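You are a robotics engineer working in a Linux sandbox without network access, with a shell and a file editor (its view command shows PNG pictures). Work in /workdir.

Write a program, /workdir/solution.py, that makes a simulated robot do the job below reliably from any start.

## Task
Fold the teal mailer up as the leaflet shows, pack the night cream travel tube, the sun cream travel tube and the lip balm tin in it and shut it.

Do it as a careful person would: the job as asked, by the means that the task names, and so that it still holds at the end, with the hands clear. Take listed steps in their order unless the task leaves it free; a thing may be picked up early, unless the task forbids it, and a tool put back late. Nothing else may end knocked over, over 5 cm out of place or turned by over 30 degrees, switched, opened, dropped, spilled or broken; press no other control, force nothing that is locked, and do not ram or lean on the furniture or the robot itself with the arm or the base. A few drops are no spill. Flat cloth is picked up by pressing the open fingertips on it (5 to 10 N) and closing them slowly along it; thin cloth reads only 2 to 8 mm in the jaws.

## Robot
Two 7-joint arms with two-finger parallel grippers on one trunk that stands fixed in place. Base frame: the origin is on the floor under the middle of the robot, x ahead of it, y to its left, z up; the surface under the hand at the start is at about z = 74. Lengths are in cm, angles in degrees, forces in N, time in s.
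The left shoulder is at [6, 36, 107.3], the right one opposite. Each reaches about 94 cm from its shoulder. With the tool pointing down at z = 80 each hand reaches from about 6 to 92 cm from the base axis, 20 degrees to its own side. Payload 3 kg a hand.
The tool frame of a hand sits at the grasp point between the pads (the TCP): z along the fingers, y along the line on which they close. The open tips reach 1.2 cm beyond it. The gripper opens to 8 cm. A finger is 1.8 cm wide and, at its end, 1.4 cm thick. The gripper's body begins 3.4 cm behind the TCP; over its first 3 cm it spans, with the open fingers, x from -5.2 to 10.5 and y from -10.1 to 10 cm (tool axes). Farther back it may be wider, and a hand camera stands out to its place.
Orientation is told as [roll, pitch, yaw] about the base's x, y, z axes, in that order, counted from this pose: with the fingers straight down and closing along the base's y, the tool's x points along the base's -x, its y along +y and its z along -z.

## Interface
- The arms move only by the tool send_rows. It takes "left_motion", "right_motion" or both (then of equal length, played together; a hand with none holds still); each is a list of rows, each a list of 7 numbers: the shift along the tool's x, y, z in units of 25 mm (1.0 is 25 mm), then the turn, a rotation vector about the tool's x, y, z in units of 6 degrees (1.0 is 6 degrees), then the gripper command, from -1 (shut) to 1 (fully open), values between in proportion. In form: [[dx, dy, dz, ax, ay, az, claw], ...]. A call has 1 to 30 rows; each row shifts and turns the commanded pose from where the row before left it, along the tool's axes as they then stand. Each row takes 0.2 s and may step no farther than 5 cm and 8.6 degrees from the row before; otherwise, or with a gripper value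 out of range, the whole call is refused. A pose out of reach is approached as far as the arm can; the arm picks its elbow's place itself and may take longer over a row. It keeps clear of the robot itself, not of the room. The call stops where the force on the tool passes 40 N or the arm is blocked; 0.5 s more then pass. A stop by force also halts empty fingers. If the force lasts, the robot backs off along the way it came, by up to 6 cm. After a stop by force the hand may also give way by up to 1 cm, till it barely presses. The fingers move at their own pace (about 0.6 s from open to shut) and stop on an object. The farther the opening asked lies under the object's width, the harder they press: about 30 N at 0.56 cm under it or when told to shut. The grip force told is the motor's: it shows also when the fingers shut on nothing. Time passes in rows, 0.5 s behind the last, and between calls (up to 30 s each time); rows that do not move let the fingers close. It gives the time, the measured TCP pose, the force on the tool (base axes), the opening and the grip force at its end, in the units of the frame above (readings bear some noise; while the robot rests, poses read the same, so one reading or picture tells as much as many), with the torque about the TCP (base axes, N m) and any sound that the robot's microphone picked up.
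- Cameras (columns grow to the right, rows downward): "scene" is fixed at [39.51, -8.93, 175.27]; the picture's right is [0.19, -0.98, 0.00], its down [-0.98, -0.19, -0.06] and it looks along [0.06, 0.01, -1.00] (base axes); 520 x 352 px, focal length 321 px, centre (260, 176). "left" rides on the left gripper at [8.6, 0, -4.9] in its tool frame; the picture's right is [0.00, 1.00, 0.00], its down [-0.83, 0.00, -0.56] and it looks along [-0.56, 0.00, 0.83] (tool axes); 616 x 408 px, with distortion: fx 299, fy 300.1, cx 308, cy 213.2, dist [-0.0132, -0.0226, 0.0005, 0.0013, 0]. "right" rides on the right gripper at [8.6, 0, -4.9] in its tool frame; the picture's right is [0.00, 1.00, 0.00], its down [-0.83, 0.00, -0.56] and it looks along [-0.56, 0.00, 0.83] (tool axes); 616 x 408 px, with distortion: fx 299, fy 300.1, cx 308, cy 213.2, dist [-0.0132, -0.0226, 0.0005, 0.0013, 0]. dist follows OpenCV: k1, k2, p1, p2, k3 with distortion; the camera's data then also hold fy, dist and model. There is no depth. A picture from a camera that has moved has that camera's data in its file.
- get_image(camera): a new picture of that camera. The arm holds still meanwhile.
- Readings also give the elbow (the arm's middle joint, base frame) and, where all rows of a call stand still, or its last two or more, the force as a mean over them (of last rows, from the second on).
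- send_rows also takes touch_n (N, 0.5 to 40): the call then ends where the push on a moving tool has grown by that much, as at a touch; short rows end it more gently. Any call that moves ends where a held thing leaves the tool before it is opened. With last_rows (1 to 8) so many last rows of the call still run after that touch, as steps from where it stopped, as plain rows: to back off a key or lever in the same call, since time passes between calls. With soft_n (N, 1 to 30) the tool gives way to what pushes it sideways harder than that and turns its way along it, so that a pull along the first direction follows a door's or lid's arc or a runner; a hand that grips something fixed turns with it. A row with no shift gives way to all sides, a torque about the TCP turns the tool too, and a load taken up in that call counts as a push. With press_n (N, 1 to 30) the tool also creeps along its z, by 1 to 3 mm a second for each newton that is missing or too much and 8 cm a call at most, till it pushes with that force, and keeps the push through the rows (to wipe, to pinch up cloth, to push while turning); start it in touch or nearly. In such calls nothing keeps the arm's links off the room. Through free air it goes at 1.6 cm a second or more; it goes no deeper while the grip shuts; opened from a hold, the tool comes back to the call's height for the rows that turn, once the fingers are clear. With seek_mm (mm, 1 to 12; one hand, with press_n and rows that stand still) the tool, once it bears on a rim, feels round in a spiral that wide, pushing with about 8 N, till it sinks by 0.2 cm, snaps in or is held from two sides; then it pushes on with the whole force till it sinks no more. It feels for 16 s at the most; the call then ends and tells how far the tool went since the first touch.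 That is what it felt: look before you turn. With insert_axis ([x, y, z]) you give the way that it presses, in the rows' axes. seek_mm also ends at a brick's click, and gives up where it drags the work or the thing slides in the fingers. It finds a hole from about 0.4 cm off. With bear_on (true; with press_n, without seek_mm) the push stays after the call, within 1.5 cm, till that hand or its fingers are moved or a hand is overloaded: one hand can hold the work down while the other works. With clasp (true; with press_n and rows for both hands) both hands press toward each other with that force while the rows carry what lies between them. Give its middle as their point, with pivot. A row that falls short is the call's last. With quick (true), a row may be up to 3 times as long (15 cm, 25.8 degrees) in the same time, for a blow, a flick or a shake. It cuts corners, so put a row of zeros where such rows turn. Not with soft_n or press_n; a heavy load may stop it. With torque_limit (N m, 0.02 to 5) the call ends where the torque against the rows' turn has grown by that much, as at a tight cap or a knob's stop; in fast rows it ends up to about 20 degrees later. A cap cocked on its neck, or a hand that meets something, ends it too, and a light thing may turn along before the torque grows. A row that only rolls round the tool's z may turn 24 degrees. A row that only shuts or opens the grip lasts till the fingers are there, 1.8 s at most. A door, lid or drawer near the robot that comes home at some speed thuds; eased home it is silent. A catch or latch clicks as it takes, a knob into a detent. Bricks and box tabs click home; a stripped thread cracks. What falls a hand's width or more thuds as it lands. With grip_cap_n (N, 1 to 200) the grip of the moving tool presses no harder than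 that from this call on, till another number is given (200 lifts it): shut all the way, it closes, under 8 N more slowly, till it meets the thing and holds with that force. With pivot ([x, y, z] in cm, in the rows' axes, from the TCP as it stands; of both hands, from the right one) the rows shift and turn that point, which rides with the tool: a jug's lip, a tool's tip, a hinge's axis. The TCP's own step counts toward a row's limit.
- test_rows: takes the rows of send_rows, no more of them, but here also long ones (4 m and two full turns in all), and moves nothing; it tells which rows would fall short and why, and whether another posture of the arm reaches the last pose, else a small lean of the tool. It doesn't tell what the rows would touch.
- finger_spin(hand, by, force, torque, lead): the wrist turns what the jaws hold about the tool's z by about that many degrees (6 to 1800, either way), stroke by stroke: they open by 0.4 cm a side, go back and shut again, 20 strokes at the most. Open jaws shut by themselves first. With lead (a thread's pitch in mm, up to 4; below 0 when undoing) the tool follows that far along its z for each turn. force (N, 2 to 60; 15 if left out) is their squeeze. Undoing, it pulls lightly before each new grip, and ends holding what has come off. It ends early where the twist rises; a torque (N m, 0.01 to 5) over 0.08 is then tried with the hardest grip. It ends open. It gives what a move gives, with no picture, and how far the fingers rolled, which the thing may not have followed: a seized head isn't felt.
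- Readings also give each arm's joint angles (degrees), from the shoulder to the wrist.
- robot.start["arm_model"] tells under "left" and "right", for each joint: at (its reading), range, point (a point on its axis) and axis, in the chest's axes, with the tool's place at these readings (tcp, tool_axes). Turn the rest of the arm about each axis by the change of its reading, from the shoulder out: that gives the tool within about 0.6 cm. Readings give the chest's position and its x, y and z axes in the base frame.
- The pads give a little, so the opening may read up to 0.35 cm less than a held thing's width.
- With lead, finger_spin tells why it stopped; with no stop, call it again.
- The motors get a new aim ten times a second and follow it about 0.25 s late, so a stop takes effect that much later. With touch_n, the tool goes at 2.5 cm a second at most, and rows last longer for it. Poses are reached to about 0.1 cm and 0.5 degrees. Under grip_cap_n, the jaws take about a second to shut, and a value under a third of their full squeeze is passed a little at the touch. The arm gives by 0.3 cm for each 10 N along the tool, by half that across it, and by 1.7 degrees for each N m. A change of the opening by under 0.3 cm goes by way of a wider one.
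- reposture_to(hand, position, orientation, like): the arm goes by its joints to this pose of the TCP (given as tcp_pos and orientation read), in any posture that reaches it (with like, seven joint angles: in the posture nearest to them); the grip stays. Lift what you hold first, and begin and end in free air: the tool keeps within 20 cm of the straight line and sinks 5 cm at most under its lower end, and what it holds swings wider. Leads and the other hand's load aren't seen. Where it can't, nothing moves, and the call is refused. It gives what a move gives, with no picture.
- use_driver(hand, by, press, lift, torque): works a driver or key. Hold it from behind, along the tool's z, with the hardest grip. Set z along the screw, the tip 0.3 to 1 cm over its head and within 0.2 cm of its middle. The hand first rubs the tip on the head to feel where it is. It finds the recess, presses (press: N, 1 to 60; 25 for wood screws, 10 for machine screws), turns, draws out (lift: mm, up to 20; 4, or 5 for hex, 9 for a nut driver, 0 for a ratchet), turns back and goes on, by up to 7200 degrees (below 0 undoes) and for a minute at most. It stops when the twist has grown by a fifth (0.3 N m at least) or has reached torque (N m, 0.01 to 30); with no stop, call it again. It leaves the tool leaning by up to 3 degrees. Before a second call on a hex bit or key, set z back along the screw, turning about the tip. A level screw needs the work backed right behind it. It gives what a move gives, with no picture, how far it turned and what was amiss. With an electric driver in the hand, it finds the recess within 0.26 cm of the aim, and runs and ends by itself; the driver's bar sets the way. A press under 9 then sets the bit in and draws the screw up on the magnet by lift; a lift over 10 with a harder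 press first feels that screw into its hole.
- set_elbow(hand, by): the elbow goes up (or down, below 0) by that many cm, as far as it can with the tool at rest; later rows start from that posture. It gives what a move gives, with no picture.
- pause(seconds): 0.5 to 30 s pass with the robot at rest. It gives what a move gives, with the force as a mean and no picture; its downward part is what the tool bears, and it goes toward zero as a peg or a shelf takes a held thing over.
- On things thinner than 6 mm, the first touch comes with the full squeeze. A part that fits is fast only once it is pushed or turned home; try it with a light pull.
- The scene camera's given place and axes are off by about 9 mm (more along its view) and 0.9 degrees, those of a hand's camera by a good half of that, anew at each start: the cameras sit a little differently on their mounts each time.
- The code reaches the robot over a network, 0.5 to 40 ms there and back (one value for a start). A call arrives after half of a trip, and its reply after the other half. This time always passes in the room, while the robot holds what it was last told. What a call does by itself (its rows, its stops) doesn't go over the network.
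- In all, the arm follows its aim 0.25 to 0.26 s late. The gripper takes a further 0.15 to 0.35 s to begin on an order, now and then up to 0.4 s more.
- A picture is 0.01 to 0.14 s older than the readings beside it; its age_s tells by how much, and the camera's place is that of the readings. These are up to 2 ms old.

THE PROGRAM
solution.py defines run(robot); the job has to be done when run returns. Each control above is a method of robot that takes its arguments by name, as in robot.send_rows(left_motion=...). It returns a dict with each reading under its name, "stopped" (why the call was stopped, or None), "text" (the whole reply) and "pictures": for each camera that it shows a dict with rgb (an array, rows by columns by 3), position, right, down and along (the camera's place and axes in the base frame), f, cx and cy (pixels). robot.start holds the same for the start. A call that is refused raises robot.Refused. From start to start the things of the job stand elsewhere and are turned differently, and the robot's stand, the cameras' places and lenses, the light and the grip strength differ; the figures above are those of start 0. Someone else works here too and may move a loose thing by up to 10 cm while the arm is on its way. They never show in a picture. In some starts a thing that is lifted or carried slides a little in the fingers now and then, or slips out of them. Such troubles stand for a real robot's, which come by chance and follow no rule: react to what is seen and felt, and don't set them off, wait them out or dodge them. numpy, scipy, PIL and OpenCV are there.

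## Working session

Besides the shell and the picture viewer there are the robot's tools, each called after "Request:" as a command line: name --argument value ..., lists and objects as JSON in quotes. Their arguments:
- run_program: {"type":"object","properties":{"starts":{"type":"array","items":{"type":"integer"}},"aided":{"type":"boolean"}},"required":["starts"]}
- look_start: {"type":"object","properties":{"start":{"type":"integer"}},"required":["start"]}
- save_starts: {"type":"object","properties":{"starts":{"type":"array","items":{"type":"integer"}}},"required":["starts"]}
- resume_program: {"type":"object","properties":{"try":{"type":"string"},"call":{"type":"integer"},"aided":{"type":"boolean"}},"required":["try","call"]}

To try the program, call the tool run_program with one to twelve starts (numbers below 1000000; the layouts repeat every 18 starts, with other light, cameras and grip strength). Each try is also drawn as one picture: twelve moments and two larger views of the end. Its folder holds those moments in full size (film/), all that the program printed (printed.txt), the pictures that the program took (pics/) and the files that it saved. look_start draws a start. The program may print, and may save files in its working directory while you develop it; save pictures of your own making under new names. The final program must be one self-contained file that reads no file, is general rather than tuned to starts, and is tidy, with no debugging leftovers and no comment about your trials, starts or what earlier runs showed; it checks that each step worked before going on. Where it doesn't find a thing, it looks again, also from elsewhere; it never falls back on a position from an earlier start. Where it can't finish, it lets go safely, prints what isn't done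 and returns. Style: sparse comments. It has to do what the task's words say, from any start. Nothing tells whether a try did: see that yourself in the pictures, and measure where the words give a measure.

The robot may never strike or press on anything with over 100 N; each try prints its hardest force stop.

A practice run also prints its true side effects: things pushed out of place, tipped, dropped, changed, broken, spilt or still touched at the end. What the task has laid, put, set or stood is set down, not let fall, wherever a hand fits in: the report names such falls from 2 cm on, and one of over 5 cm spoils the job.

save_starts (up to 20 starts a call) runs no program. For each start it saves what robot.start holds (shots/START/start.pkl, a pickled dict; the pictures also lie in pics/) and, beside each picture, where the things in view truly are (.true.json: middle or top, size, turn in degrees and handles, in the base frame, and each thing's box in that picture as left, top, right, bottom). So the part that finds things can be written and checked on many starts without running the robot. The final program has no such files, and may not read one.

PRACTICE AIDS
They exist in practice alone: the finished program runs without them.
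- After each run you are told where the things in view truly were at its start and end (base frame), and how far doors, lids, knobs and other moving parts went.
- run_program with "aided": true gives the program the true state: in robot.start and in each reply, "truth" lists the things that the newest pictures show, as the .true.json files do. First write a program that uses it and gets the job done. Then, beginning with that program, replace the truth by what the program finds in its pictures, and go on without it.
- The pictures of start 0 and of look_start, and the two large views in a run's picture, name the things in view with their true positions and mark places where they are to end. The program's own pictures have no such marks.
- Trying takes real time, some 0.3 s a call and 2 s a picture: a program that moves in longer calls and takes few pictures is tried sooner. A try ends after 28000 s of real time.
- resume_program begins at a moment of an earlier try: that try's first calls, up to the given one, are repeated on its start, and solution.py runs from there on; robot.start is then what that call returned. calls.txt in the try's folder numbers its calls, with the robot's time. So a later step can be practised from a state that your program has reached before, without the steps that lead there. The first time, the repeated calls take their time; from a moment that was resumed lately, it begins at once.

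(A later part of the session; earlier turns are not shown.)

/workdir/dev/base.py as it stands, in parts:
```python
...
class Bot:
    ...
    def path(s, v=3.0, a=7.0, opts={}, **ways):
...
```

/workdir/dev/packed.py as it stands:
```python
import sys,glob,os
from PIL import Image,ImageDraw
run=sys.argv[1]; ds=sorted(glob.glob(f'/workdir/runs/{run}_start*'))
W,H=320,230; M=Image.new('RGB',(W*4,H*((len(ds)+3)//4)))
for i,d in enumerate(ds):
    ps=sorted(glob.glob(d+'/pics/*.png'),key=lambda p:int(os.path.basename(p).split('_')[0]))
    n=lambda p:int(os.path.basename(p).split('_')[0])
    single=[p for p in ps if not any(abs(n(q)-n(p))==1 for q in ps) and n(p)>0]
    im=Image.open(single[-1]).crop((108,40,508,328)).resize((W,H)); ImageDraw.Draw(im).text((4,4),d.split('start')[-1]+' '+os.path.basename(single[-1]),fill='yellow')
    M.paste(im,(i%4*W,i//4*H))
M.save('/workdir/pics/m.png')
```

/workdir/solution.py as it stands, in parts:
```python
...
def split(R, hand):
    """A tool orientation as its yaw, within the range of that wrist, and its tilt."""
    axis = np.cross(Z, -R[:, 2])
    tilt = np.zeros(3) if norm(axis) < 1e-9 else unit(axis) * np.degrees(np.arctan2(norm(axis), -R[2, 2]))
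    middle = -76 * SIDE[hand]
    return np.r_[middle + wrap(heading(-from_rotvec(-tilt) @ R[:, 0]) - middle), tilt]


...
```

```bash
cd /workdir; python3 dev/packed.py 073; cmp solution.py runs/073_start241/solution.py && cmp solution.py dev/final_072.py && echo same; python3 - <<'EOF'
import glob,os
from PIL import Image,ImageDraw
d='/workdir/runs/073_start241'
n=lambda p:int(os.path.basename(p).split('_')[0])
ps=sorted(glob.glob(d+'/pics/*.png'),key=n)
single=[i for i,p in enumerate(ps) if not any(abs(n(q)-n(p))==1 for q in ps) and n(p)>250]
sel=[ps[i] for i in single][:16]
W,H=308,204; M=Image.new('RGB',(W*4,H*4))
for i,p in enumerate(sel):
    im=Image.open(p).resize((W,H)); ImageDraw.Draw(im).text((4,4),os.path.basename(p),fill='yellow'); M.paste(im,(i%4*W,i//4*H))
M.save('/workdir/pics/m2.png')
EOF
```

```text
same
```

View /workdir/pics/m.png

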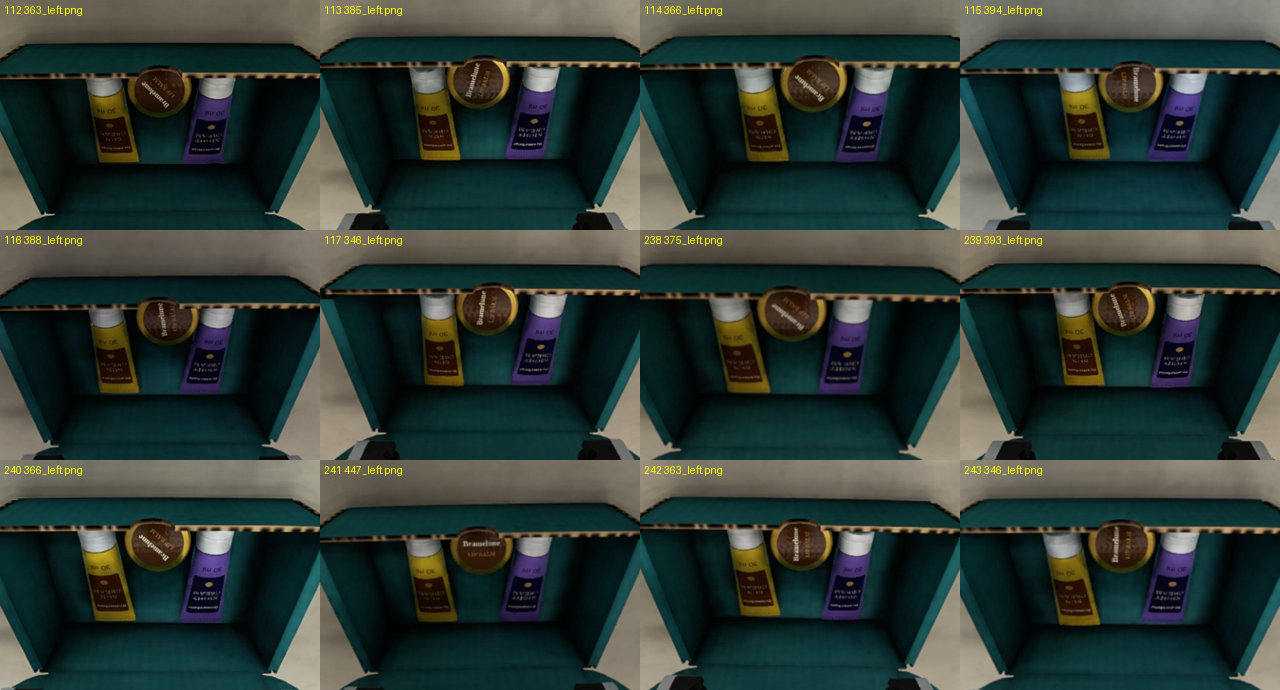

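View /workdir/pics/m2.png

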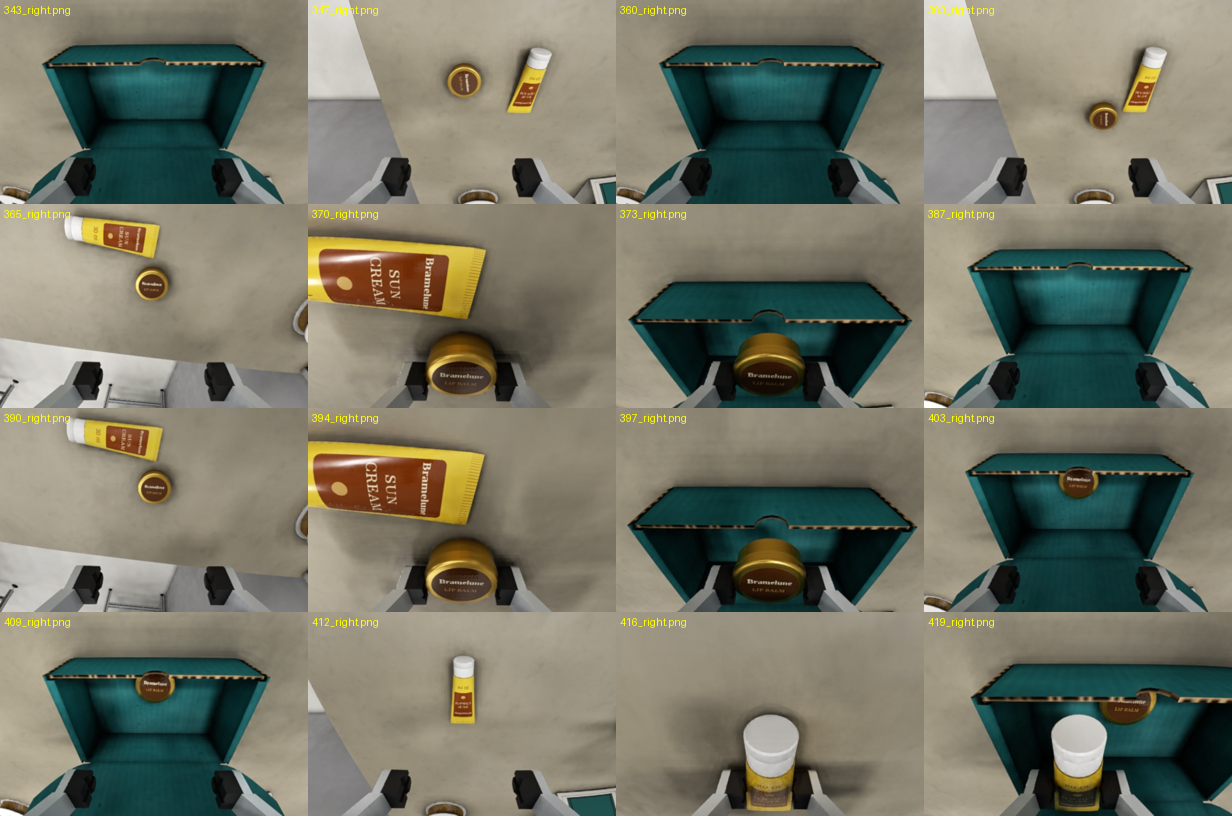

